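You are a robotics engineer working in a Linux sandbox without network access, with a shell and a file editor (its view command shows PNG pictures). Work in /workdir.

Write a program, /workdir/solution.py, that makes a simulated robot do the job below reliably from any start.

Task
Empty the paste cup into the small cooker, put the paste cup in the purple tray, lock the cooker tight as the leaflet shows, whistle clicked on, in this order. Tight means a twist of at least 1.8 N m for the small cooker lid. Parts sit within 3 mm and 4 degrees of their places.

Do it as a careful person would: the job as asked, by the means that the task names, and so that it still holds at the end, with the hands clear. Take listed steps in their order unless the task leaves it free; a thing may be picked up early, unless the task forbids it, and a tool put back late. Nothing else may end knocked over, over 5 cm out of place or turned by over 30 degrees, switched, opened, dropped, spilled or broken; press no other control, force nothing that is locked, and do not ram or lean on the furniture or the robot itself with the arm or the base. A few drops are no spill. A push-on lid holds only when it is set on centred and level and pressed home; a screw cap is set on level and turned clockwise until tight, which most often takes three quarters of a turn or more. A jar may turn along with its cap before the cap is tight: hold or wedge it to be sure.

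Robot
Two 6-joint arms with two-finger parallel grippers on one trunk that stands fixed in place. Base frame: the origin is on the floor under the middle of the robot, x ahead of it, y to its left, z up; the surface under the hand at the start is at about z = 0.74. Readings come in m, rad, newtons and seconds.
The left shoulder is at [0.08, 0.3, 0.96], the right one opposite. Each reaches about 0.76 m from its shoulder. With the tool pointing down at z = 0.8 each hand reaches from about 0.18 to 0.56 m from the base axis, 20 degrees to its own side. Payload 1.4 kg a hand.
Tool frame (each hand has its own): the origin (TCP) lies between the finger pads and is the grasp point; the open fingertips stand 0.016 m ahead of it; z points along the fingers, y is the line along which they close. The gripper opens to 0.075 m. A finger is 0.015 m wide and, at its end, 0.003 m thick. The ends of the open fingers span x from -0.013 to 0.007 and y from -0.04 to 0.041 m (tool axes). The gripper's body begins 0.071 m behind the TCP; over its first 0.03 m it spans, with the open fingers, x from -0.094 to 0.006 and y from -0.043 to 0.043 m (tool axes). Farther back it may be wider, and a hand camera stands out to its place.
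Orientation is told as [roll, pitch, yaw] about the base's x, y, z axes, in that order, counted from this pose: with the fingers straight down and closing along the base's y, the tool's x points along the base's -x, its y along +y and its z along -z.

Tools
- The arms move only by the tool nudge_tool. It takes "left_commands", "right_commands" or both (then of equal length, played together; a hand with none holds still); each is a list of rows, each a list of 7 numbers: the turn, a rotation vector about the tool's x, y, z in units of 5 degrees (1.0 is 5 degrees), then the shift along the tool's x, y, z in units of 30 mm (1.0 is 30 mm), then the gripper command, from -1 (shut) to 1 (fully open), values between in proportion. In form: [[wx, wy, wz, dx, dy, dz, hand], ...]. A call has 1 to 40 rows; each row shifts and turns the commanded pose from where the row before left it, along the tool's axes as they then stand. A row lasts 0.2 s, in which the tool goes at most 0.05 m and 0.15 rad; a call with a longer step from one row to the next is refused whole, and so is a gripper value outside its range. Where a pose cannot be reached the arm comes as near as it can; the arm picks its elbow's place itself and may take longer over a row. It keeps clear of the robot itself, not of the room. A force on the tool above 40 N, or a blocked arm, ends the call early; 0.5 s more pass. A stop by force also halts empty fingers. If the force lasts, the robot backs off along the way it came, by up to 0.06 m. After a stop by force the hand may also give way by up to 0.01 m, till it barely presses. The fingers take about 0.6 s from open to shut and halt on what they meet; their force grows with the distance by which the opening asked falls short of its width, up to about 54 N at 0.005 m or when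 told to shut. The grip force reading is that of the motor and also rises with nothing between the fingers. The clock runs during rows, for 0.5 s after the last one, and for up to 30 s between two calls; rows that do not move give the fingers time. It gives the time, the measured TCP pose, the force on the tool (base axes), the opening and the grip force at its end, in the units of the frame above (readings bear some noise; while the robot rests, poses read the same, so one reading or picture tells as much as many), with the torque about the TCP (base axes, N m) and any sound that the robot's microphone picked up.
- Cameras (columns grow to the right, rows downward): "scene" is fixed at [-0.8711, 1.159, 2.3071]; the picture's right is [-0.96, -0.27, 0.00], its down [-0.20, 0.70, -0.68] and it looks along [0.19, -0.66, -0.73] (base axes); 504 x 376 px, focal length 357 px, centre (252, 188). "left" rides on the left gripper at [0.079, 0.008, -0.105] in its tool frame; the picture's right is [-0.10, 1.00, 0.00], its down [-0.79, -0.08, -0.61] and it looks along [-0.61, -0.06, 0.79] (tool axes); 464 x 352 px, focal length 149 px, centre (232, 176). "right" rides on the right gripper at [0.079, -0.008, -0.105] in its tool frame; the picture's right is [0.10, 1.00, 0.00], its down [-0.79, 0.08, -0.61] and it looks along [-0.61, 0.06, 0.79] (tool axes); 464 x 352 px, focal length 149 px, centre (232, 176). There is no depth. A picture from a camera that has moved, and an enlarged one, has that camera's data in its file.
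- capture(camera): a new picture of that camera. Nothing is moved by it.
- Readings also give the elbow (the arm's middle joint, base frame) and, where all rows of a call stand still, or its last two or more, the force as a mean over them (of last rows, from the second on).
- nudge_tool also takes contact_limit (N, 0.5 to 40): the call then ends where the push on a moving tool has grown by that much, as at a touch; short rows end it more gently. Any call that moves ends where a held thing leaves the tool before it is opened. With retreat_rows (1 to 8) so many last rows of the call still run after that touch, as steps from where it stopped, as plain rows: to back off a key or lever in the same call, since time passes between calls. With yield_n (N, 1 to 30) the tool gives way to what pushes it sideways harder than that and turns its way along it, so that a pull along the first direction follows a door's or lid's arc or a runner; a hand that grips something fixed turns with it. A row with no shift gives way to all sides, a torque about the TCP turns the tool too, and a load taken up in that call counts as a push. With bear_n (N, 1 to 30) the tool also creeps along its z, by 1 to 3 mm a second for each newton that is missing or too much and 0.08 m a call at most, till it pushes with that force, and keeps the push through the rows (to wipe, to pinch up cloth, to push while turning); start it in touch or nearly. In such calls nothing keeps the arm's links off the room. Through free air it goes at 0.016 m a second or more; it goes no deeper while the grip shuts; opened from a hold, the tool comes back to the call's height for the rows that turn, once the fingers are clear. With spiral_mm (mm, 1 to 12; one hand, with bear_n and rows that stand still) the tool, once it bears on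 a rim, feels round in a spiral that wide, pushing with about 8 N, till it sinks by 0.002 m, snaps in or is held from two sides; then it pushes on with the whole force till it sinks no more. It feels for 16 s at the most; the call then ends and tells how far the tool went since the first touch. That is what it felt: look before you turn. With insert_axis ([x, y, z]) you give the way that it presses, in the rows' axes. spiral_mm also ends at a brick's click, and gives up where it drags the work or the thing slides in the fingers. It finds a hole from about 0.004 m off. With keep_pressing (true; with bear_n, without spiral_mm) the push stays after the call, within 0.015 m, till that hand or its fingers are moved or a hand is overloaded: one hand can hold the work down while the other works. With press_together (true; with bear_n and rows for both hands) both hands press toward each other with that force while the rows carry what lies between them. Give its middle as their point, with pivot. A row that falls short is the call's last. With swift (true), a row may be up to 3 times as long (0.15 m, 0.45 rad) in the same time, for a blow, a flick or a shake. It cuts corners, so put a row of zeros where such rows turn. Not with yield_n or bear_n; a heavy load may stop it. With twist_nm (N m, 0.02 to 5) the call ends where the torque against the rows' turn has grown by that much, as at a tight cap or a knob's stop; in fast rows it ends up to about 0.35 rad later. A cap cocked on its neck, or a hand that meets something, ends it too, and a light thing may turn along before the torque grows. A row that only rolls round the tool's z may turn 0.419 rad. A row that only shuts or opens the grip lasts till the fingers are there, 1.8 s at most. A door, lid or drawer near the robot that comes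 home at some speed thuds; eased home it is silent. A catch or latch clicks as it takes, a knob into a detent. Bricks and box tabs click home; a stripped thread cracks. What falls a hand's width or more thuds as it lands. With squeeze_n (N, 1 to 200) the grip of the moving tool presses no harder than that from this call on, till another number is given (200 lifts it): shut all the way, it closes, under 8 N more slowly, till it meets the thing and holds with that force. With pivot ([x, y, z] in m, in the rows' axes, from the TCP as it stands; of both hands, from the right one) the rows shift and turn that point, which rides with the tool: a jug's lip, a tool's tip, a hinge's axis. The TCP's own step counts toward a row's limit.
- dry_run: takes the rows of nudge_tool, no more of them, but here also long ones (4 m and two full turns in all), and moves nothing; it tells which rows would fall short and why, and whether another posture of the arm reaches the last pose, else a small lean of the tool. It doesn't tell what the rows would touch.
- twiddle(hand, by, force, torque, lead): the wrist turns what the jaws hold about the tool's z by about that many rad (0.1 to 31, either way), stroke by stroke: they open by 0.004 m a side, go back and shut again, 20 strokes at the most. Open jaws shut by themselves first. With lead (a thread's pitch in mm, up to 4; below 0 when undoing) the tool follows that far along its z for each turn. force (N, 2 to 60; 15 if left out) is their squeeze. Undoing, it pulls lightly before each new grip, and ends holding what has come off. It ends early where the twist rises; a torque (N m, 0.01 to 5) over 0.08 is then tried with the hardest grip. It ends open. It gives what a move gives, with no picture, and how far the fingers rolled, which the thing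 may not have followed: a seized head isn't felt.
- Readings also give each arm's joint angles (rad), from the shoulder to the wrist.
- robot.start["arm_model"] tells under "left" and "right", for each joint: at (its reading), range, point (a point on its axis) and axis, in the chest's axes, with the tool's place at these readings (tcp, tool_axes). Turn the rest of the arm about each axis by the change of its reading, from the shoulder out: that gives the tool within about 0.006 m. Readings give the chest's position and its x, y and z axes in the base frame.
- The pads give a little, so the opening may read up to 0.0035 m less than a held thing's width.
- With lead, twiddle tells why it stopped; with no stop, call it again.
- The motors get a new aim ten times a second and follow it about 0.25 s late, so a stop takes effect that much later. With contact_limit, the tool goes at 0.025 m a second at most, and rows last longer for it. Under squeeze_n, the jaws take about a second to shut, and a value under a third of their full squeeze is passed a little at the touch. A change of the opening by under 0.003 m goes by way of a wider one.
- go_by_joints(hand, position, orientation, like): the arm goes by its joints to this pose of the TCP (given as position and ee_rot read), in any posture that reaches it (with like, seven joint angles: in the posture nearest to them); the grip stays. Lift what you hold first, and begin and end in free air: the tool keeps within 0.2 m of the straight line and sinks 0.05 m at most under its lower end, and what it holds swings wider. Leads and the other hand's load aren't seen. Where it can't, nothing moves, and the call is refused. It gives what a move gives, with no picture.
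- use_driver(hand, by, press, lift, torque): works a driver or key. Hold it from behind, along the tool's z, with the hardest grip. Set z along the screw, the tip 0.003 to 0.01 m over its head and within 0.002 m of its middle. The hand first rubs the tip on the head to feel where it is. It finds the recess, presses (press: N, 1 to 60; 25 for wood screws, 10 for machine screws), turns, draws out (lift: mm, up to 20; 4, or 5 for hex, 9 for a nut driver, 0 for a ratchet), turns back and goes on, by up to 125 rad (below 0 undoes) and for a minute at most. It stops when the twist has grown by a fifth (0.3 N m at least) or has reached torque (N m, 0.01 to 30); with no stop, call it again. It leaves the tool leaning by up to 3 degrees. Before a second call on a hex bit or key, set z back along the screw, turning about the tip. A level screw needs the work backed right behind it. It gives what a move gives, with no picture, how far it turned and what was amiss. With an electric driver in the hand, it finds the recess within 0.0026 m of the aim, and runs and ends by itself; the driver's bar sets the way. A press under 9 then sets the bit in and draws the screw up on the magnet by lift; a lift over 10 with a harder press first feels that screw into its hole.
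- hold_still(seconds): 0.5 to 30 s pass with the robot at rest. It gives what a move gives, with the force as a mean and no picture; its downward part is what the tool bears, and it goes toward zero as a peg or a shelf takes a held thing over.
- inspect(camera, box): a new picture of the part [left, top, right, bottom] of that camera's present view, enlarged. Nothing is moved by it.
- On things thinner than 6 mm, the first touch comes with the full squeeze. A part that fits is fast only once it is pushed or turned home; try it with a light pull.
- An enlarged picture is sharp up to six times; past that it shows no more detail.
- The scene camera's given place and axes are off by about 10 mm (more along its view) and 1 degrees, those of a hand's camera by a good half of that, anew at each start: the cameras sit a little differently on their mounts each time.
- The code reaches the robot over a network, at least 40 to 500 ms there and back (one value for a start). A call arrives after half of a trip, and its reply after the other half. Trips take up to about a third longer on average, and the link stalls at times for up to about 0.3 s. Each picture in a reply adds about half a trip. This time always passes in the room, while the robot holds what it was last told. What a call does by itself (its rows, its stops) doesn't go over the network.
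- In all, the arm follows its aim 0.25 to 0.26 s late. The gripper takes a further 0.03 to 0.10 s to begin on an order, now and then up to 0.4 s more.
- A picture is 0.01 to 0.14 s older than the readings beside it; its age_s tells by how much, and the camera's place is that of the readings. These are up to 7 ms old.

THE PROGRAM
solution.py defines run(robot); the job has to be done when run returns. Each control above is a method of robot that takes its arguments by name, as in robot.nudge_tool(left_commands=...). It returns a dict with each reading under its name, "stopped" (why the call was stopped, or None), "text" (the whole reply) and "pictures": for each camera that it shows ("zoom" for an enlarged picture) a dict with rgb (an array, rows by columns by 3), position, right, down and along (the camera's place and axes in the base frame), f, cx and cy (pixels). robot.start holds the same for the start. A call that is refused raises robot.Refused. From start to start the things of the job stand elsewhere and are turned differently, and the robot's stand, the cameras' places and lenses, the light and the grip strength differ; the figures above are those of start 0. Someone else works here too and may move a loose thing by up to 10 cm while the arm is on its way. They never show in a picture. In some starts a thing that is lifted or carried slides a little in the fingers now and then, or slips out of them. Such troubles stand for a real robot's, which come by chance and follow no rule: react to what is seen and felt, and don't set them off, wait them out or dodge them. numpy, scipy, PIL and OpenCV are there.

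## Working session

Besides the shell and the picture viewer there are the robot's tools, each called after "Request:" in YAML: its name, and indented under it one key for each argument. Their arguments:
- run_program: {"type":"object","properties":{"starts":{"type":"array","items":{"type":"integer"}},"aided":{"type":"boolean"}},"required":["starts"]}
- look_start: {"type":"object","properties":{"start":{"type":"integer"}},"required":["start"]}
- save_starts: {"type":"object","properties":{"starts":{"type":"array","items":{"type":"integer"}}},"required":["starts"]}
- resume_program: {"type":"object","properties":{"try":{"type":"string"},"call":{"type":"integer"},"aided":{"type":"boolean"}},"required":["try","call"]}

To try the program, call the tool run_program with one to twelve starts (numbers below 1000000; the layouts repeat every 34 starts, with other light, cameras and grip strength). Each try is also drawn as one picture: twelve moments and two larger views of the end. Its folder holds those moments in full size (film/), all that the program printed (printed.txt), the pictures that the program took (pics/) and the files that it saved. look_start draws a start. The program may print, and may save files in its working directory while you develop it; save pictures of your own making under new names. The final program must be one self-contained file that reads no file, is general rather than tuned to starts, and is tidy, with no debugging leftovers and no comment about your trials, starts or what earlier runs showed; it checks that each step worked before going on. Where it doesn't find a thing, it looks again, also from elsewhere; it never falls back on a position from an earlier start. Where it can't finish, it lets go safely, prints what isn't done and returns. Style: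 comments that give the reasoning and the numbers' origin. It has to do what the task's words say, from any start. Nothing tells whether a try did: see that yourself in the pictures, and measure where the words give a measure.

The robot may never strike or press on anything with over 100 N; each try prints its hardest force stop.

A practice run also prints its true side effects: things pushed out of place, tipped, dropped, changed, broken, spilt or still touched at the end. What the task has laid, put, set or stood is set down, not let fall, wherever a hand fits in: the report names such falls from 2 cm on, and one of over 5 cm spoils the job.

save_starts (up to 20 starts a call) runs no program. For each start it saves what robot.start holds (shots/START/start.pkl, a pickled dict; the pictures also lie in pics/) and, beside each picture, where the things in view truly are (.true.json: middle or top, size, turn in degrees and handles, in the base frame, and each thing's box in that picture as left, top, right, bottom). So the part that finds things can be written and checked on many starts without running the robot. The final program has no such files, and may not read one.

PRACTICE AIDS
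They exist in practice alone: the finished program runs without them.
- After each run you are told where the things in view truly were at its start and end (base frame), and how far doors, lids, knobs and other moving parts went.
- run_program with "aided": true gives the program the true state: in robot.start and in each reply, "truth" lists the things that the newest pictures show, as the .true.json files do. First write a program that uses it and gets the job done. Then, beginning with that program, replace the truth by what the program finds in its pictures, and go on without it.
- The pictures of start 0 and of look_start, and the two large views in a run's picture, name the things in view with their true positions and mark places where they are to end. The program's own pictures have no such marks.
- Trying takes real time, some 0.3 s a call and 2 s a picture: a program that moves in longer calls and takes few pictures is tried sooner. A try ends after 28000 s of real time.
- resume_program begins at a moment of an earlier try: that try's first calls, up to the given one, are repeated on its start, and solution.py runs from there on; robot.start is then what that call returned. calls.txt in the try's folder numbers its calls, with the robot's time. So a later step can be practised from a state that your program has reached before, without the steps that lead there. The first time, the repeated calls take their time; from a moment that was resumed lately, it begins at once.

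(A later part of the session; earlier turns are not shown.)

View /workdir/tmp/m.png

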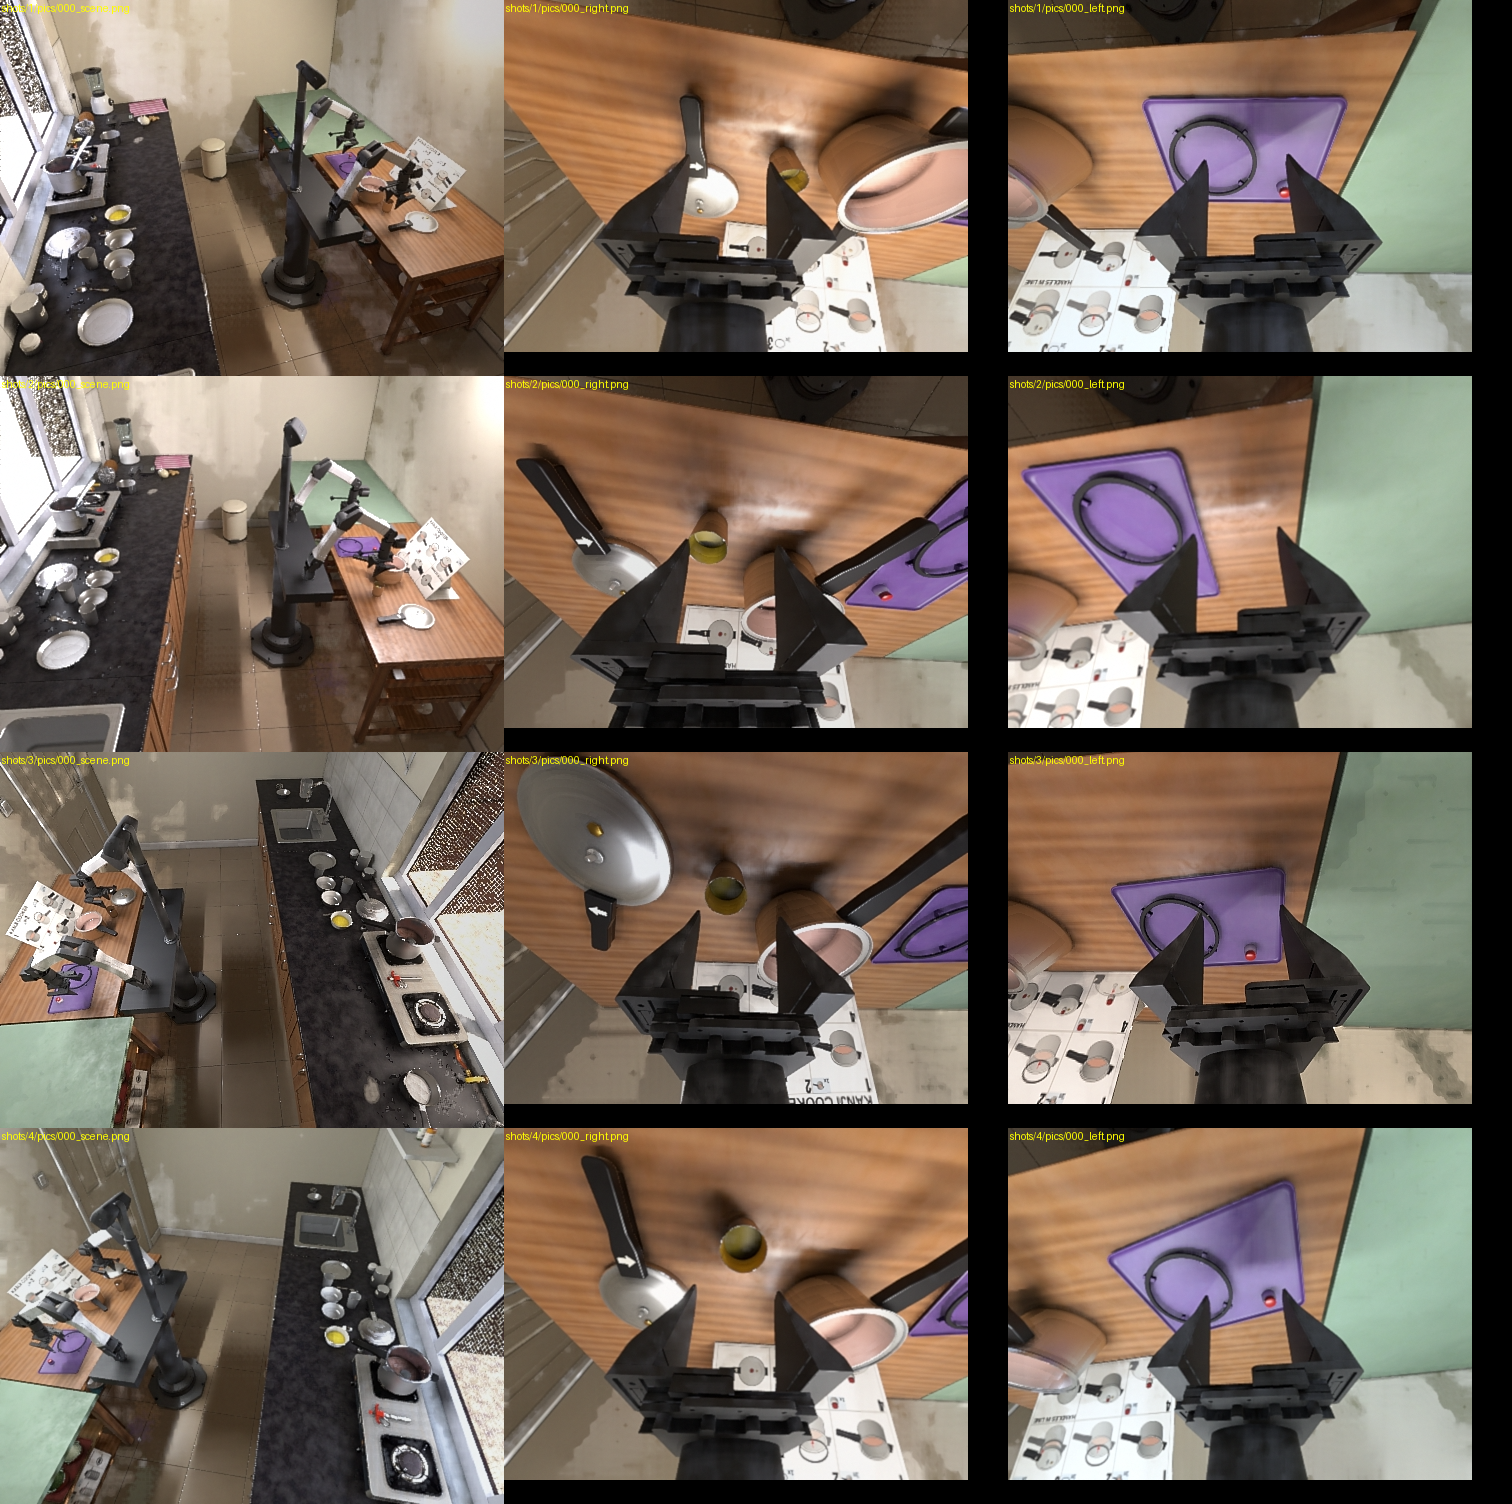

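```bash
cd /workdir; cat > tools/tab2.py <<'E'
import json,pickle,glob,numpy as np
for s in range(40):
    T={}
    for c in ('scene','left','right'):
        for o in json.load(open(f'shots/{s}/pics/000_{c}.true.json'))['things']: T[o['name']]=o
    d=pickle.load(open(f'shots/{s}/start.pkl','rb'))
    def f(n):
        if n not in T: return '-'*17
        o=T[n]; return '%.2f %+.2f %+4d'%(o['centre'][0],o['centre'][1],o['yaw'])
    print('%2d'%s,'cup',f('paste cup')[:10],'|pot',f('small cooker'),'|lid',f('small cooker lid'),'|gas',f('gasket'),'|wh',f('red-topped whistle')[:10],'|tray',f('purple tray'),'|lf',f('leaflet')[:10],'L',np.round(d['left_position'][:2],2),'R',np.round(d['right_position'][:2],2), set(T)-{'paste cup','small cooker','small cooker lid','gasket','red-topped whistle','purple tray','leaflet','kanji tray'} or '')
E
python3 tools/tab2.py; python3 - <<'E'
import pickle,numpy as np
from scipy.spatial.transform import Rotation as Rot
for s in range(0,12):
    d=pickle.load(open(f'/workdir/shots/{s}/start.pkl','rb'))
    for h in ('left','right'):
        R=Rot.from_euler('xyz',d[h+'_ee_rot']).as_matrix()@np.diag([-1,1,-1.])
        p=d['pictures'][h]
        print(s,h,np.round(R.T@(p['position']-d[h+'_position']),4),np.round(R.T@p['right'],3),np.round(R.T@p['along'],3),p['f'],p['rgb'].shape)
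E
```

```text
 0 cup 0.44 -0.32 |pot 0.51 -0.16 +150 |lid 0.47 -0.53 -145 |gas 0.55 +0.12  -93 |wh 0.41 +0.18 |tray 0.49 +0.12  -93 |lf 0.79 -0.18 L [0.4 0.3] R [ 0.4 -0.3] 
 1 cup 0.46 -0.21 |pot 0.49 -0.07   +1 |lid 0.52 -0.36 -178 |gas 0.47 +0.24 +178 |wh 0.53 +0.38 |tray 0.47 +0.30 +178 |lf 0.79 -0.09 L [0.4 0.3] R [ 0.4 -0.3] 
 2 cup 0.44 -0.33 |pot 0.51 -0.16 +150 |lid 0.52 -0.53 -172 |gas 0.42 +0.13  +89 |wh 0.56 +0.06 |tray 0.48 +0.12  +89 |lf 0.79 -0.18 L [0.4 0.3] R [ 0.4 -0.3] 
 3 cup 0.41 -0.32 |pot 0.45 -0.15 +152 |lid 0.43 -0.51  -26 |gas 0.51 +0.17 -176 |wh 0.56 +0.31 |tray 0.50 +0.22 -176 |lf 0.74 -0.18 L [0.4 0.3] R [ 0.4 -0.3] 
 4 cup 0.38 -0.29 |pot 0.46 -0.11 +150 |lid 0.45 -0.47 +176 |gas 0.45 +0.19 -171 |wh 0.49 +0.34 |tray 0.44 +0.25 -171 |lf 0.74 -0.14 L [0.4 0.3] R [ 0.4 -0.3] 
 5 cup 0.46 -0.32 |pot 0.46 -0.13 +179 |lid 0.48 -0.56 +127 |gas 0.54 +0.14 -173 |wh 0.58 +0.28 |tray 0.53 +0.19 -173 |lf 0.79 -0.21 L [0.4 0.3] R [ 0.4 -0.3] 
 6 cup 0.36 -0.23 |pot 0.41 -0.06 +150 |lid 0.46 -0.49   -8 |gas 0.41 +0.35  +99 |wh 0.55 +0.32 |tray 0.46 +0.36  +99 |lf 0.69 -0.09 L [0.4  0.31] R [ 0.4 -0.3] 
 7 cup 0.44 -0.17 |pot 0.50 -0.01 +153 |lid 0.50 -0.33 +176 |gas 0.48 +0.40 +101 |wh 0.63 +0.36 |tray 0.54 +0.41 +101 |lf ---------- L [0.31 0.55] R [ 0.4 -0.3] 
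 8 cup 0.42 -0.27 |pot 0.41 -0.08 -169 |lid 0.44 -0.50  +33 |gas 0.45 +0.20 -157 |wh 0.45 +0.35 |tray 0.43 +0.25 -157 |lf 0.72 -0.11 L [0.4 0.3] R [ 0.4 -0.3] 
 9 cup 0.44 -0.32 |pot 0.51 -0.16 +150 |lid 0.52 -0.45 +180 |gas 0.62 +0.20 -109 |wh 0.50 +0.30 |tray 0.56 +0.21 -109 |lf 0.79 -0.18 L [0.4 0.3] R [ 0.4 -0.3] 
10 cup 0.40 -0.18 |pot 0.46 -0.01 +150 |lid 0.53 -0.43  +18 |gas 0.46 +0.29 -171 |wh 0.50 +0.44 |tray 0.45 +0.35 -171 |lf 0.74 -0.04 L [0.4 0.3] R [ 0.4 -0.3] 
11 cup 0.27 -0.10 |pot 0.37 +0.07 -174 |lid 0.40 -0.32  -82 |gas 0.47 +0.44  -92 |wh 0.33 +0.50 |tray 0.42 +0.44  -92 |lf 0.67 +0.00 L [0.25 0.6 ] R [ 0.4 -0.3] 
12 cup 0.45 -0.17 |pot 0.51 -0.01 +150 |lid 0.48 -0.32 -176 |gas 0.59 +0.39  -92 |wh 0.45 +0.45 |tray 0.53 +0.39  -92 |lf ---------- L [0.3  0.56] R [ 0.4 -0.3] 
13 cup 0.44 -0.27 |pot 0.51 -0.11 +150 |lid 0.51 -0.48  -84 |gas 0.49 +0.27 +102 |wh 0.64 +0.23 |tray 0.54 +0.28 +102 |lf 0.79 -0.14 L [0.4 0.3] R [ 0.4 -0.3] 
14 cup 0.41 -0.15 |pot 0.49 +0.03  -18 |lid 0.52 -0.39 +107 |gas 0.52 +0.30 +175 |wh 0.59 +0.43 |tray 0.52 +0.35 +175 |lf ---------- L [0.4 0.3] R [ 0.4 -0.3] 
15 cup 0.45 -0.18 |pot 0.51 -0.01 +150 |lid 0.45 -0.41  -91 |gas 0.46 +0.30 +157 |wh ---------- |tray 0.48 +0.35 +157 |lf ---------- L [0.4 0.3] R [ 0.4 -0.3] 
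16 cup 0.46 -0.30 |pot 0.50 -0.12 +175 |lid 0.48 -0.46 +179 |gas 0.50 +0.11 -179 |wh 0.56 +0.25 |tray 0.50 +0.16 -179 |lf 0.79 -0.18 L [0.4 0.3] R [ 0.4 -0.3] 
17 cup 0.35 -0.27 |pot 0.41 -0.11 +150 |lid 0.39 -0.43 +171 |gas 0.36 +0.25 +107 |wh 0.51 +0.23 |tray 0.41 +0.26 +107 |lf 0.69 -0.14 L [0.4 0.3] R [ 0.4 -0.3] 
18 cup 0.43 -0.22 |pot 0.51 -0.06 +150 |lid 0.50 -0.46 +176 |gas 0.54 +0.20  -90 |wh 0.40 +0.27 |tray 0.49 +0.20  -90 |lf 0.79 -0.09 L [0.4 0.3] R [ 0.4 -0.3] 
19 cup 0.43 -0.27 |pot 0.49 -0.07 -170 |lid 0.53 -0.45   +3 |gas 0.50 +0.18 +169 |wh 0.58 +0.31 |tray 0.51 +0.24 +169 |lf ---------- L [0.4 0.3] R [ 0.4 -0.3] 
20 cup 0.43 -0.17 |pot 0.51 -0.01 +150 |lid 0.48 -0.33 -178 |gas 0.55 +0.27  -89 |wh 0.41 +0.33 |tray 0.50 +0.27  -89 |lf ---------- L [0.4 0.3] R [ 0.4 -0.3] 
21 cup 0.40 -0.12 |pot 0.46 +0.05 +149 |lid 0.51 -0.41 +174 |gas 0.45 +0.43   -2 |wh 0.39 +0.29 |tray 0.45 +0.38   -2 |lf ---------- L [0.4 0.3] R [ 0.4 -0.3] 
22 cup 0.44 -0.32 |pot 0.51 -0.16 +150 |lid 0.50 -0.51   -4 |gas 0.47 +0.27   -5 |wh 0.40 +0.13 |tray 0.47 +0.21   -5 |lf 0.79 -0.18 L [0.4 0.3] R [ 0.4 -0.3] 
23 cup 0.44 -0.17 |pot 0.50 -0.01 +152 |lid 0.50 -0.31 -176 |gas 0.56 +0.41  -85 |wh 0.41 +0.46 |tray 0.50 +0.40  -85 |lf ---------- L [0.4 0.3] R [ 0.4 -0.3] 
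24 cup 0.39 -0.17 |pot 0.46 -0.01 +150 |lid 0.47 -0.30 -180 |gas 0.43 +0.38  +89 |wh 0.57 +0.32 |tray 0.49 +0.38  +89 |lf 0.74 -0.04 L [0.4 0.3] R [ 0.4 -0.3] 
25 cup 0.44 -0.27 |pot 0.51 -0.11 +150 |lid 0.46 -0.51  -99 |gas 0.63 +0.25 -112 |wh 0.52 +0.36 |tray 0.58 +0.27 -112 |lf 0.79 -0.14 L [0.4 0.3] R [ 0.4 -0.3] 
26 cup 0.38 -0.23 |pot 0.46 -0.06 +150 |lid 0.47 -0.47 +157 |gas 0.40 +0.29 +106 |wh 0.55 +0.28 |tray 0.45 +0.31 +106 |lf 0.74 -0.09 L [0.4 0.3] R [ 0.4 -0.3] 
27 cup 0.45 -0.22 |pot 0.51 -0.06 +150 |lid 0.48 -0.46  -56 |gas 0.43 +0.35  +95 |wh 0.57 +0.30 |tray 0.48 +0.36  +95 |lf 0.79 -0.09 L [0.4 0.3] R [ 0.4 -0.3] 
28 cup 0.41 -0.27 |pot 0.46 -0.11 +150 |lid 0.46 -0.43 +173 |gas 0.50 +0.16  -91 |wh 0.36 +0.22 |tray 0.45 +0.16  -91 |lf 0.74 -0.14 L [0.4 0.3] R [ 0.4 -0.3] 
29 cup 0.41 -0.23 |pot 0.46 -0.06 +150 |lid 0.45 -0.43   +8 |gas 0.45 +0.22 +175 |wh 0.52 +0.36 |tray 0.45 +0.28 +175 |lf 0.74 -0.09 L [0.4 0.3] R [ 0.39 -0.3 ] 
30 cup 0.38 -0.27 |pot 0.46 -0.11 +150 |lid 0.46 -0.41 +180 |gas 0.40 +0.28  +72 |wh 0.51 +0.18 |tray 0.45 +0.26  +72 |lf 0.74 -0.14 L [0.4 0.3] R [ 0.4 -0.3] 
31 cup 0.44 -0.22 |pot 0.51 -0.06 +150 |lid 0.50 -0.37 -175 |gas 0.48 +0.35   -9 |wh 0.40 +0.22 |tray 0.48 +0.29   -9 |lf 0.79 -0.09 L [0.4 0.3] R [ 0.4 -0.3] 
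32 cup 0.47 -0.22 |pot 0.55 -0.07   +3 |lid 0.53 -0.49  +73 |gas 0.61 +0.27  -77 |wh 0.46 +0.30 |tray 0.56 +0.26  -77 |lf ---------- L [0.4 0.3] R [ 0.4 -0.3] 
33 cup 0.40 -0.16 |pot 0.48 +0.02 +176 |lid 0.48 -0.32 -176 |gas 0.56 +0.32  -86 |wh 0.42 +0.37 |tray 0.51 +0.32  -86 |lf ---------- L [0.4 0.3] R [ 0.4 -0.3] 
34 cup 0.44 -0.32 |pot 0.51 -0.16 +150 |lid 0.47 -0.53 -145 |gas 0.55 +0.12  -93 |wh 0.41 +0.18 |tray 0.49 +0.12  -93 |lf 0.79 -0.18 L [0.4 0.3] R [ 0.4 -0.3] 
35 cup 0.46 -0.21 |pot 0.49 -0.07   +1 |lid 0.52 -0.36 -178 |gas 0.47 +0.24 +178 |wh 0.53 +0.38 |tray 0.47 +0.30 +178 |lf 0.79 -0.09 L [0.4 0.3] R [ 0.4 -0.3] 
36 cup 0.44 -0.33 |pot 0.51 -0.16 +150 |lid 0.52 -0.53 -172 |gas 0.42 +0.13  +89 |wh 0.56 +0.06 |tray 0.48 +0.12  +89 |lf 0.79 -0.18 L [0.4 0.3] R [ 0.4 -0.3] 
37 cup 0.41 -0.32 |pot 0.45 -0.15 +152 |lid 0.43 -0.51  -26 |gas 0.51 +0.17 -176 |wh 0.56 +0.31 |tray 0.50 +0.22 -176 |lf 0.74 -0.18 L [0.4 0.3] R [ 0.4 -0.3] 
38 cup 0.38 -0.29 |pot 0.46 -0.11 +150 |lid 0.45 -0.47 +176 |gas 0.45 +0.19 -171 |wh 0.49 +0.34 |tray 0.44 +0.25 -171 |lf 0.74 -0.14 L [0.4 0.3] R [ 0.4 -0.3] 
39 cup 0.46 -0.32 |pot 0.46 -0.13 +179 |lid 0.48 -0.56 +127 |gas 0.54 +0.14 -173 |wh 0.58 +0.28 |tray 0.53 +0.19 -173 |lf 0.79 -0.21 L [0.4 0.3] R [ 0.4 -0.3] 
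0 left [ 0.08    0.007  -0.1047] [-0.096  0.995  0.001] [-0.609 -0.059  0.791] 148.6 (352, 464, 3)
0 right [ 0.0789 -0.0085 -0.1048] [0.098 0.995 0.001] [-0.609  0.059  0.791] 148.6 (352, 464, 3)
1 left [ 0.08    0.0074 -0.1047] [-0.098  0.995 -0.   ] [-0.61 -0.06  0.79] 148.6 (352, 464, 3)
1 right [ 0.0788 -0.0087 -0.1049] [0.097 0.995 0.001] [-0.61   0.059  0.79 ] 148.6 (352, 464, 3)
2 left [ 0.0781  0.008  -0.1049] [-0.099  0.995  0.   ] [-0.609 -0.061  0.791] 148.6 (352, 464, 3)
2 right [ 0.0792 -0.0068 -0.1049] [0.096 0.995 0.001] [-0.61   0.058  0.79 ] 148.6 (352, 464, 3)
3 left [ 0.08    0.0079 -0.1046] [-0.097  0.995  0.002] [-0.609 -0.061  0.791] 148.6 (352, 464, 3)
3 right [ 0.08   -0.0082 -0.1047] [0.098 0.995 0.001] [-0.608  0.059  0.791] 148.6 (352, 464, 3)
4 left [ 0.079   0.0089 -0.1044] [-0.097  0.995 -0.001] [-0.611 -0.059  0.79 ] 148.6 (352, 464, 3)
4 right [ 0.0801 -0.007  -0.105 ] [0.098 0.995 0.001] [-0.611  0.059  0.79 ] 148.6 (352, 464, 3)
5 left [ 0.0791  0.0089 -0.1044] [-0.098  0.995  0.001] [-0.61  -0.061  0.79 ] 148.6 (352, 464, 3)
5 right [ 0.0799 -0.0071 -0.1049] [ 0.096  0.995 -0.001] [-0.61   0.059  0.79 ] 148.6 (352, 464, 3)
6 left [ 0.0787  0.0079 -0.1046] [-0.098  0.995  0.002] [-0.611 -0.062  0.789] 148.6 (352, 464, 3)
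6 right [ 0.0773 -0.0069 -0.1021] [0.097 0.995 0.001] [-0.611  0.058  0.789] 148.6 (352, 464, 3)
7 left [ 0.0786  0.0087 -0.1047] [-0.098  0.995 -0.002] [-0.611 -0.059  0.79 ] 148.6 (352, 464, 3)
7 right [ 0.0799 -0.0071 -0.1048] [ 0.098  0.995 -0.   ] [-0.611  0.06   0.79 ] 148.6 (352, 464, 3)
8 left [ 0.0794  0.0091 -0.1048] [-0.097  0.995 -0.   ] [-0.61  -0.059  0.79 ] 148.6 (352, 464, 3)
8 right [ 0.0803 -0.0069 -0.1049] [0.096 0.995 0.   ] [-0.609  0.059  0.791] 148.6 (352, 464, 3)
9 left [ 0.0799  0.0087 -0.1046] [-0.097  0.995 -0.002] [-0.609 -0.058  0.791] 148.6 (352, 464, 3)
9 right [ 0.0804 -0.0076 -0.1047] [ 0.098  0.995 -0.002] [-0.609  0.061  0.791] 148.6 (352, 464, 3)
10 left [ 0.0782  0.0073 -0.1046] [-0.098  0.995 -0.001] [-0.61  -0.059  0.79 ] 148.6 (352, 464, 3)
10 right [ 0.0782 -0.0068 -0.1049] [ 0.097  0.995 -0.001] [-0.609  0.06   0.791] 148.6 (352, 464, 3)
11 left [ 0.0797  0.0067 -0.1048] [-0.098  0.995 -0.002] [-0.609 -0.059  0.791] 148.6 (352, 464, 3)
11 right [ 0.0785 -0.0086 -0.1047] [ 0.097  0.995 -0.001] [-0.61   0.061  0.79 ] 148.6 (352, 464, 3)
```

```bash
cd /workdir; cat > solution.py <<'E'
import numpy as np, pickle, os
from scipy.spatial.transform import Rotation as Rot
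D=np.diag([-1.,1,-1])
def pose(r,h): return np.array(r[h+'_position']), Rot.from_euler('xyz',r[h+'_ee_rot']).as_matrix()@D
def rows(p0,R0,p1,R1,g,step=0.03,astep=0.12):
    w=Rot.from_matrix(R0.T@R1).as_rotvec()
    n=int(max(1,np.ceil(np.linalg.norm(p1-p0)/step),np.ceil(np.linalg.norm(w)/astep)))
    out=[];R=R0
    for i in range(n):
        d=R.T@(p1-p0)/n
        out.append(list(w/n/np.radians(5))+list(d/0.03)+[g])
        R=R@Rot.from_rotvec(w/n).as_matrix()
    return out
def show(r):
    print(r['text']); print({k:v for k,v in r.items() if k not in('text','pictures','truth')}); print(list(r['pictures']))
def run(robot):
    print(os.getcwd(), os.listdir('.'), [a for a in dir(robot) if not a.startswith('_')])
    r=robot.start
    print(r.get('truth'))
    p,R=pose(r,'right')
    p1=np.array([0.55,-0.19,1.02]);R1=Rot.from_euler('y',-50,degrees=True).as_matrix()@D
    r=robot.nudge_tool(right_commands=rows(p,R,p+[0,0,0.1],R,1)+rows(p+[0,0,0.1],R,p1,R1,1)); show(r)
    r=robot.capture(camera='right'); show(r)
    r=robot.inspect(camera='right',box=[132,20,332,172]); show(r)
    print({k:v for k,v in r['pictures']['zoom'].items() if k!='rgb'}, r['pictures']['zoom']['rgb'].shape)
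    p2=np.array([0.55,-0.19,1.0]);R2=Rot.from_euler('y',-75,degrees=True).as_matrix()@D
    r=robot.nudge_tool(right_commands=rows(p1,R1,p2,R2,1)); show(r)
    r=robot.inspect(camera='right',box=[132,20,332,172])
    r=robot.inspect(camera='scene',box=[18,105,100,190]); 
    print({k:v for k,v in r['pictures']['zoom'].items() if k!='rgb'}, r['pictures']['zoom']['rgb'].shape)
E
```

```text
(no output)
```

Request:
run_program:
  starts: [0]
  aided: true

```text
start 0: the program ran to its end; ended at 6 s after 6 calls; force stops 0; side effects: none; picture: runs/004_start0/film.png
truly, at the start (base frame, m): paste cup middle [0.437, -0.315, 0.776], turned -90.0 degrees; small cooker middle [0.509, -0.157, 0.794], turned 150.0 degrees; kanji tray top [0.491, 0.119, 0.744], turned -93.0 degrees; gasket middle [0.546, 0.115, 0.757], turned -93.0 degrees; small cooker lid middle [0.468, -0.527, 0.765], turned -145.0 degrees; red-topped whistle middle [0.41, 0.184, 0.759], turned 87.0 degrees; purple tray middle [0.491, 0.119, 0.747], turned -93.0 degrees; leaflet middle [0.787, -0.185, 0.873], turned -90.0 degrees
truly, at the end (base frame, m): paste cup middle [0.437, -0.315, 0.776], turned -90.0 degrees; small cooker middle [0.509, -0.157, 0.794], turned 150.0 degrees; kanji tray top [0.491, 0.119, 0.744], turned -93.0 degrees; gasket middle [0.546, 0.115, 0.757], turned -93.0 degrees; small cooker lid middle [0.468, -0.527, 0.765], turned -145.0 degrees; red-topped whistle middle [0.41, 0.184, 0.759], turned 87.0 degrees; purple tray middle [0.491, 0.119, 0.747], turned -93.0 degrees; leaflet middle [0.787, -0.185, 0.873], turned -90.0 degrees
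09], "right joints allow a turn about the tool's z of": [1.92, -2.269], 'chest position': [-0.0, 0.0, 0.9599], 'chest axes': [[1.0, 0.0, 0.0], [0.0, 1.0, 0.0], [0.0, 0.0, 1.0]]}
[]
taken
{'stopped': None, 'taken': ''}
['right']
2.31 times; it has an f, cx and cy of its own
{'stopped': None, '2.31 times; it has an f, cx and cy of its own': ''}
['zoom']
{'position': array([ 0.419 , -0.2007,  1.0207]), 'right': array([-0.0704,  0.9942, -0.0811]), 'down': array([0.0701, 0.0859, 0.9938]), 'along': array([ 0.995 ,  0.0644, -0.0757]), 'f': 344.0, 'cx': 232.0, 'cy': 361.3, 'age_s': 0.026} (352, 464, 3)
time_s: 5.0
left_position: [0.3976, 0.3008, 0.884]
left_ee_rot: [-0.014, -0.007, -0.003]
left_contact_force: [0.2, 1.0, 0.6]
left_wrist_torque: [0.0, 0.02, -0.02]
left_width: 0.0751
left_grip_force: 0.0
left_joint angles: [-0.007, 0.464, 0.0, 1.635, 1.037, 1.557, -0.012]
left_elbow: [0.1992, 0.3005, 1.1943]
right_position: [0.5441, -0.1922, 0.9748]
right_ee_rot: [-0.024, -1.204, 0.026]
right_contact_force: [1.3, -0.1, -0.2]
right_wrist_torque: [0.04, -0.02, 0.01]
right_width: 0.0752
right_grip_force: 0.1
right_joint angles: [0.305, 0.187, 0.0, 2.105, -0.339, 1.855, 0.103]
right_elbow: [0.1255, -0.2785, 1.2185]
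right joints allow a turn about the tool's z of: [1.92, -2.094]
chest position: [-0.0, 0.0, 0.9599]
chest axes: [[1.0, 0.0, 0.0], [0.0, 1.0, 0.0], [0.0, 0.0, 1.0]]
{'stopped': None, 'time_s': 5.0, 'left_position': [0.3976, 0.3008, 0.884], 'left_ee_rot': [-0.014, -0.007, -0.003], 'left_contact_force': [0.2, 1.0, 0.6], 'left_wrist_torque': [0.0, 0.02, -0.02], 'left_width': 0.0751, 'left_grip_force': 0.0, 'left_joint angles': [-0.007, 0.464, 0.0, 1.635, 1.037, 1.557, -0.012], 'left_elbow': [0.1992, 0.3005, 1.1943], 'right_position': [0.5441, -0.1922, 0.9748], 'right_ee_rot': [-0.024, -1.204, 0.026], 'right_contact_force': [1.3, -0.1, -0.2], 'right_wrist_torque': [0.04, -0.02, 0.01], 'right_width': 0.0752, 'right_grip_force': 0.1, 'right_joint angles': [0.305, 0.187, 0.0, 2.105, -0.339, 1.855, 0.103], 'right_elbow': [0.1255, -0.2785, 1.2185], "right joints allow a turn about the tool's z of": [1.92, -2.094], 'chest position': [-0.0, 0.0, 0.9599], 'chest axes': [[1.0, 0.0, 0.0], [0.0, 1.0, 0.0], [0.0, 0.0, 1.0]]}
[]
{'position': array([-0.8711,  1.159 ,  2.3071]), 'right': array([-0.9617, -0.2741,  0.    ]), 'down': array([-0.2005,  0.7035, -0.6819]), 'along': array([ 0.1869, -0.6557, -0.7315]), 'f': 1580.0, 'cx': 1105.7, 'cy': 367.2, 'age_s': 0.025} (376, 504, 3)
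```

```bash
cd /workdir; ls -R runs/004_start0; cat runs/004_start0/calls.txt; head -c 3500 runs/004_start0/printed.txt
```

```text
runs/004_start0:
calls.txt
film
film.png
pics
printed.txt
solution.py

runs/004_start0/film:
00_0s.png
01_0s.png
02_0s.png
03_5s.png
04_5s.png
05_5s.png
06_5s.png
07_5s.png
08_5s.png
09_6s.png
10_6s.png
11_6s.png

runs/004_start0/pics:
000_left.json
000_left.png
000_right.json
000_right.png
000_scene.json
000_scene.png
002_right.json
002_right.png
003_zoom.json
003_zoom.png
006_zoom.json
006_zoom.png
007_zoom.json
007_zoom.png
1 3.1 s nudge_tool
2 3.2 s capture
3 3.5 s inspect
4 5.0 s nudge_tool
5 5.2 s inspect
6 5.5 s inspect
/workdir/runs/004_start0 ['.link', 'solution.py', 'printed.txt', 'pics'] ['Refused', 'start']
[{'name': 'paste cup', 'centre': [0.437, -0.315, 0.776], 'size': [0.056, 0.056, 0.072], 'yaw': -90.0, 'tilt': 0, 'foot_top_z': [0.74, 0.812]}, {'name': 'small cooker', 'centre': [0.509, -0.157, 0.794], 'size': [0.32, 0.169, 0.108], 'yaw': 150.0, 'tilt': 0, 'foot_top_z': [0.74, 0.848]}, {'name': 'kanji tray', 'top': [0.491, 0.119, 0.744], 'size': [0.21, 0.3], 'yaw': -93.0}, {'name': 'gasket', 'centre': [0.546, 0.115, 0.757], 'size': [0.161, 0.161, 0.006], 'yaw': -93.0, 'tilt': 0, 'foot_top_z': [0.754, 0.76]}, {'name': 'small cooker lid', 'centre': [0.468, -0.527, 0.765], 'size': [0.304, 0.179, 0.05], 'yaw': -145.0, 'tilt': 0, 'foot_top_z': [0.74, 0.79]}, {'name': 'red-topped whistle', 'centre': [0.41, 0.184, 0.759], 'size': [0.028, 0.028, 0.031], 'yaw': 87.0, 'tilt': 0, 'foot_top_z': [0.744, 0.775]}, {'name': 'purple tray', 'centre': [0.491, 0.119, 0.747], 'size': [0.22, 0.31, 0.014], 'yaw': -93.0, 'tilt': 0, 'foot_top_z': [0.74, 0.754]}, {'name': 'leaflet', 'centre': [0.787, -0.185, 0.873], 'size': [0.42, 0.193, 0.265], 'yaw':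 -90.0, 'tilt': 0, 'foot_top_z': [0.74, 1.005]}]
time_s: 3.1
left_position: [0.3976, 0.3008, 0.884]
left_ee_rot: [-0.014, -0.007, -0.003]
left_contact_force: [-0.8, 0.0, 0.0]
left_wrist_torque: [0.01, 0.01, 0.0]
left_width: 0.0751
left_grip_force: 0.1
left_joint angles: [-0.007, 0.464, 0.0, 1.635, 1.037, 1.557, -0.012]
left_elbow: [0.1992, 0.3005, 1.1943]
right_position: [0.5423, -0.1917, 1.0043]
right_ee_rot: [-0.012, -0.799, 0.026]
right_contact_force: [3.3, 0.6, 1.4]
right_wrist_torque: [-0.03, 0.03, 0.04]
right_width: 0.0752
right_grip_force: 0.0
right_joint angles: [0.269, 0.325, 0.0, 1.51, 0.525, 1.756, 0.171]
right_elbow: [0.1634, -0.2712, 1.209]
right joints allow a turn about the tool's z of: [1.92, -2.269]
chest position: [-0.0, 0.0, 0.9599]
chest axes: [[1.0, 0.0, 0.0], [0.0, 1.0, 0.0], [0.0, 0.0, 1.0]]
{'stopped': None, 'time_s': 3.1, 'left_position': [0.3976, 0.3008, 0.884], 'left_ee_rot': [-0.014, -0.007, -0.003], 'left_contact_force': [-0.8, 0.0, 0.0], 'left_wrist_torque': [0.01, 0.01, 0.0], 'left_width': 0.0751, 'left_grip_force': 0.1, 'left_joint angles': [-0.007, 0.464, 0.0, 1.635, 1.037, 1.557, -0.012], 'left_elbow': [0.1992, 0.3005, 1.1943], 'right_position': [0.5423, -0.1917, 1.0043], 'right_ee_rot': [-0.012, -0.799, 0.026], 'right_contact_force': [3.3, 0.6, 1.4], 'right_wrist_torque': [-0.03, 0.03, 0.04], 'right_width': 0.0752, 'right_grip_force': 0.0, 'right_joint angles': [0.269, 0.325, 0.0, 1.51, 0.525, 1.756, 0.171], 'right_elbow': [0.1634, -0.2712, 1.209], "right joints allow a turn about the tool's z of": [1.92, -2.269], 'chest position': [-0.0, 0.0, 0.9599], 'chest axes': [[1.0, 0.0, 0.0], [0.0, 1.0, 0.0], [0.0, 0.0, 1.0]]}
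[]
taken
{'stopped': None, 'taken': ''}
['right']
2.31 times; it has an f, cx and cy of its own
{'stopped': None, '2.31 times; it has an f, cx and cy of its own': ''}
['zoom']
{'position': array([ 0.419 , -0.2007,  1.0207]), 'right': array([-0.0704,  0.9942, -0.0811]), 'down': array([0.0701, 0.0859, 0.9938]), 'along': array([ 0.995 ,  0.0644, -0.0757]), 'f': 344.0, 'cx': 232.0, 'cy': 361.3, 'age_s': 0.026} (352, 464, 3)
time_s: 5.0
left_position: [0.3976, 0.3008, 0.884]
left_ee_rot: [-0.014, -0.007, -0.003]
left_contact_force: [0.2, 1.0, 0.6]
left_wrist_torque: [0.0, 0.02, -0.02]
left_width: 0.0751
left_grip_force: 0.0
left_joint angles: [-0.007, 0.464, 0.0, 1.635, 1.037, 1.
```

View /workdir/runs/004_start0/film.png

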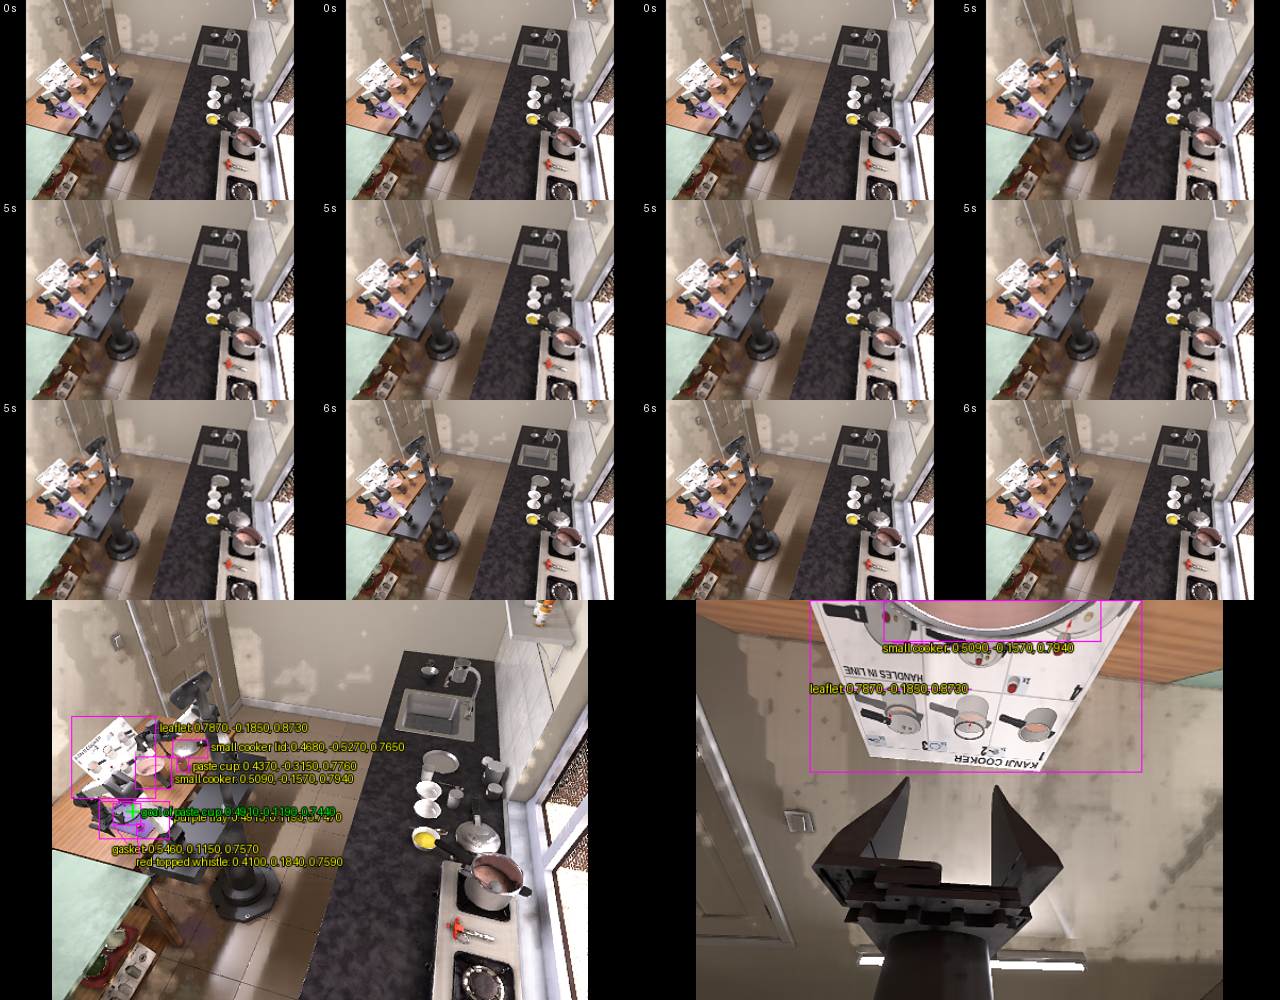

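```bash
cd /workdir; python3 -c "
from PIL import Image
a=Image.open('runs/004_start0/pics/003_zoom.png').rotate(180).resize((928,704),Image.LANCZOS)
b=Image.open('runs/004_start0/pics/007_zoom.png').resize((928,704),Image.LANCZOS)
M=Image.new('RGB',(928*2,704));M.paste(a,(0,0));M.paste(b,(928,0));M.save('tmp/m.png')"
```

```text
(no output)
```

View /workdir/tmp/m.png

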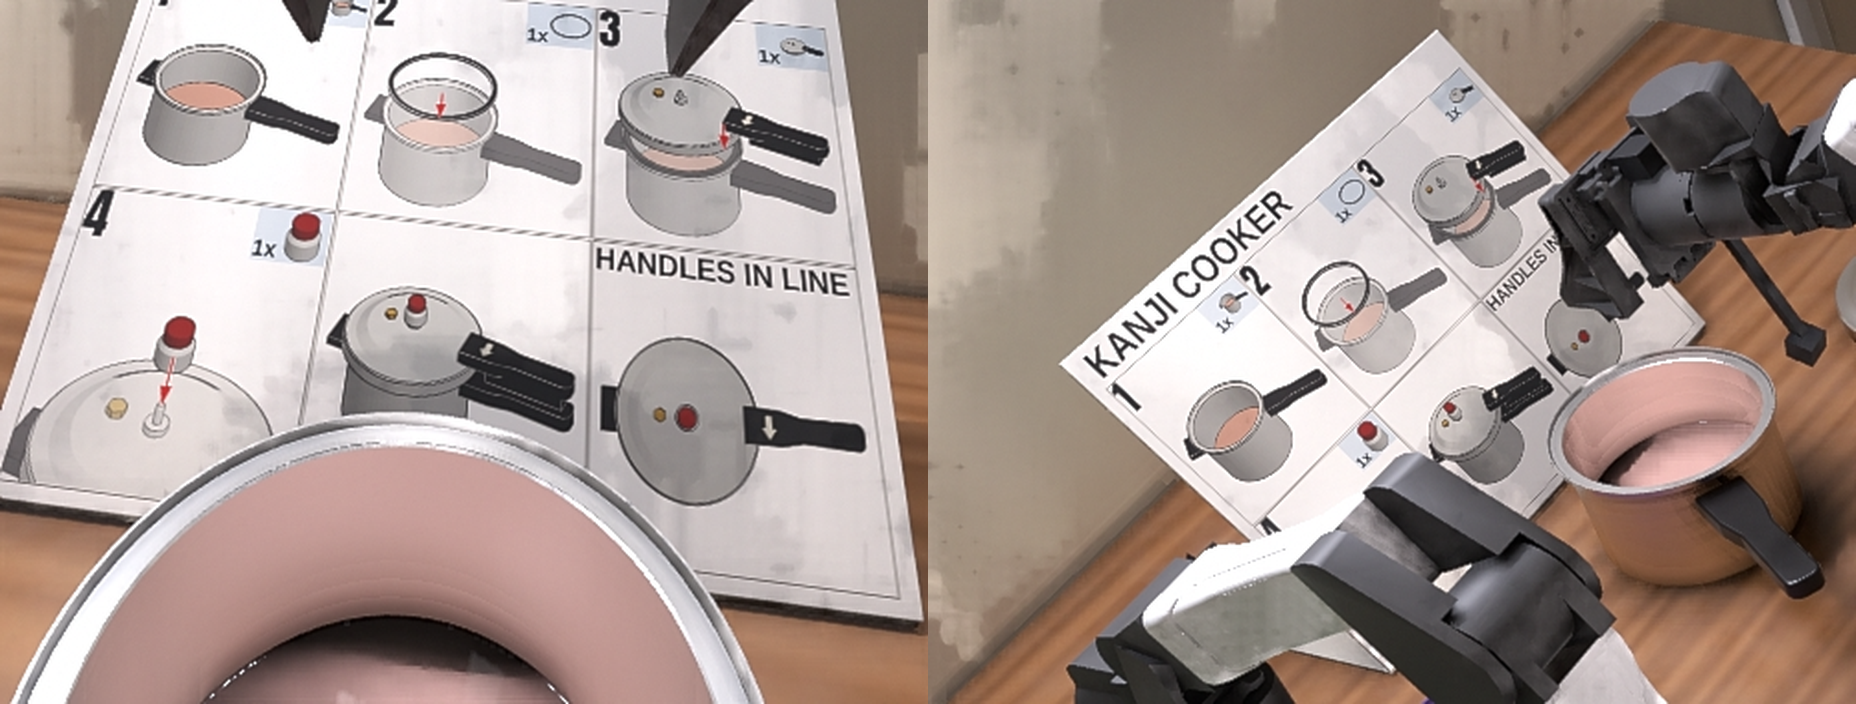

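```bash
cd /workdir; mkdir -p dev; cat > dev/kin.py <<'E'
import numpy as np
from scipy.spatial.transform import Rotation as Rot
D=np.diag([-1.,1,-1])
def rv(w): return Rot.from_rotvec(w).as_matrix()
def logR(R): return Rot.from_matrix(R).as_rotvec()
def Rz(a): return rv([0,0,a])
def Ry(a): return rv([0,a,0])
def Rx(a): return rv([a,0,0])
rad=np.radians; deg=np.degrees
def ori(yaw=0,pitch=0,roll=0,spin=0):
    "degrees; spin is about the tool's z"
    return Rz(rad(yaw))@Ry(rad(pitch))@Rx(rad(roll))@D@Rz(rad(spin))
def pose(r,h): return np.array(r[h+'_position']), Rot.from_euler('xyz',r[h+'_ee_rot']).as_matrix()@D
def rod(k,a):
    K=np.array([[0,-k[2],k[1]],[k[2],0,-k[0]],[-k[1],k[0],0]])
    return np.eye(3)+np.sin(a)*K+(1-np.cos(a))*K@K
IDX=[0,1,3,4,5,6]
class Kin:
    def __init__(s,start,h):
        m=start['arm_model'][h]; c=np.array(start['chest position'])
        s.at=np.array(m['at'])[IDX]; s.rng=np.array(m['range'])[IDX]
        s.pt=np.array(m['point'])[IDX]+c; s.ax=np.array(m['axis'])[IDX]; s.ax/=np.linalg.norm(s.ax,axis=1)[:,None]
        s.p=np.array(m['tcp'])+c
        U,_,V=np.linalg.svd(np.array(m['tool_axes']).T); s.R=U@V
    def fk(s,q,jac=False):
        R=np.eye(3);t=np.zeros(3);A=[];P=[]
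        for i in range(6):
            A.append(R@s.ax[i]);P.append(R@s.pt[i]+t)
            Q=rod(s.ax[i],q[i]-s.at[i]); t=R@(s.pt[i]-Q@s.pt[i])+t; R=R@Q
        p=R@s.p+t
        if not jac: return p,R@s.R
        A=np.array(A);P=np.array(P)
        return p,R@s.R,np.vstack([np.cross(A,p-P).T,A.T]),P
    def ik(s,p,R,q0=None,margin=0.0,it=60):
        q=np.array(s.at if q0 is None else q0,float)
        for _ in range(it):
            p1,R1,J,_=s.fk(q,True)
            e=np.r_[p-p1,0.2*logR(R@R1.T)]; J=J*np.r_[1,1,1,.2,.2,.2][:,None]
            if np.linalg.norm(e)<1e-4: break
            dq=np.linalg.solve(J.T@J+1e-4*np.eye(6),J.T@e); dq*=min(1,0.4/max(1e-9,abs(dq).max()))
            q=np.clip(q+dq,s.rng[:,0]+margin,s.rng[:,1]-margin)
        return q,np.linalg.norm(e)
def rows(p0,R0,p1,R1,g,step=0.03,astep=0.12,n=None):
    w=logR(R0.T@R1)
    n=n or int(max(1,np.ceil(np.linalg.norm(p1-p0)/step),np.ceil(np.linalg.norm(w)/astep)))
    out=[];R=R0
    for i in range(n):
        d=R.T@(p1-p0)/n
        out.append([float(v) for v in list(w/n/rad(5))+list(d/0.03)+[g]])
        R=R@rv(w/n)
    return out
E
cat > solution.py <<'E'
import sys; sys.path.insert(0,'/workdir/dev')
from kin import *
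import time
np.set_printoptions(precision=4,suppress=True,linewidth=200)
def run(robot):
    r=robot.start
    cmd={h:pose(r,h) for h in('left','right')}
    K={h:Kin(r,h) for h in cmd}
    def go(h,p,R,g=1,**kw):
        p=np.array(p,float)
        r=robot.nudge_tool(**{h+'_commands':rows(*cmd[h],p,R,g)},**kw); cmd[h]=(p,R)
        pm,Rm=pose(r,h); q=np.array(r[h+'_joint angles'])[IDX]; qc,e=K[h].ik(p,R,q); pf,Rf=K[h].fk(q)
        print(h,'t',r['time_s'],'dp',(pm-p)*1e3,'dR',deg(logR(Rm@R.T)),'dq',deg(q-qc).round(2),'fk',((pf-pm)*1e3).round(1),deg(logR(Rf@Rm.T)).round(2),'F',r[h+'_contact_force'],r['stopped'])
        return r
    def look(h,pt,half):
        c=robot.capture(camera=h)['pictures'][h]
        d=np.array(pt)-c['position']; z=d@c['along']; u=c['cx']+c['f']*(d@c['right'])/z; v=c['cy']+c['f']*(d@c['down'])/z
        s=half*c['f']/z
        robot.inspect(camera=h,box=[int(max(0,u-s*1.32)),int(max(0,v-s)),int(min(464,u+s*1.32)),int(min(352,v+s))])
    go('right',[0.40,-0.3,1.0],ori())
    for i in range(3): go('right',[0.40,-0.3,1.0],ori())
    for i in range(5): go('right',[0.40+0.002*i,-0.3,1.0],ori())
    for i in range(5): go('right',[0.408-0.002*i,-0.3,1.0],ori())
    for i in range(5): go('right',[0.40,-0.3+0.002*i,1.0],ori())
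    for i in range(5): go('right',[0.40,-0.3+0.008-0.002*i,1.0],ori())
    go('right',[0.47,-0.2,0.96],ori(0,-15)); look('right',[0.574,-0.195,0.84],0.11)
    go('right',[0.55,-0.2,0.96],ori(0,-15)); look('right',[0.574,-0.195,0.84],0.13)
    go('right',[0.46,-0.31,0.90],ori(0,-5)); look('right',[0.437,-0.315,0.79],0.06)
    go('right',[0.50,-0.5,0.90],ori(-20,-15)); look('right',[0.48,-0.52,0.77],0.14)
    go('right',[0.40,-0.5,0.90],ori(0,-15));go('right',[0.38,-0.5,0.82],ori(0,-45)); look('right',[0.5,-0.5,0.77],0.07)
    go('left',[0.40,0.3,0.95],ori());go('left',[0.53,0.12,0.87],ori(-20,-20)); look('left',[0.546,0.115,0.757],0.1)
    go('left',[0.42,0.19,0.83],ori(-20,-20)); look('left',[0.41,0.184,0.759],0.03)
    go('left',[0.38,0.19,0.80],ori(0,-50)); look('left',[0.41,0.184,0.759],0.03); look('left',[0.546,0.115,0.757],0.06)
    go('left',[0.38,0.19,0.95],ori(0,-30)); go('left',[0.55,0.1,0.88],ori(-80,-55)); look('left',[0.52,-0.16,0.81],0.1)
E
```

```text
(no output)
```

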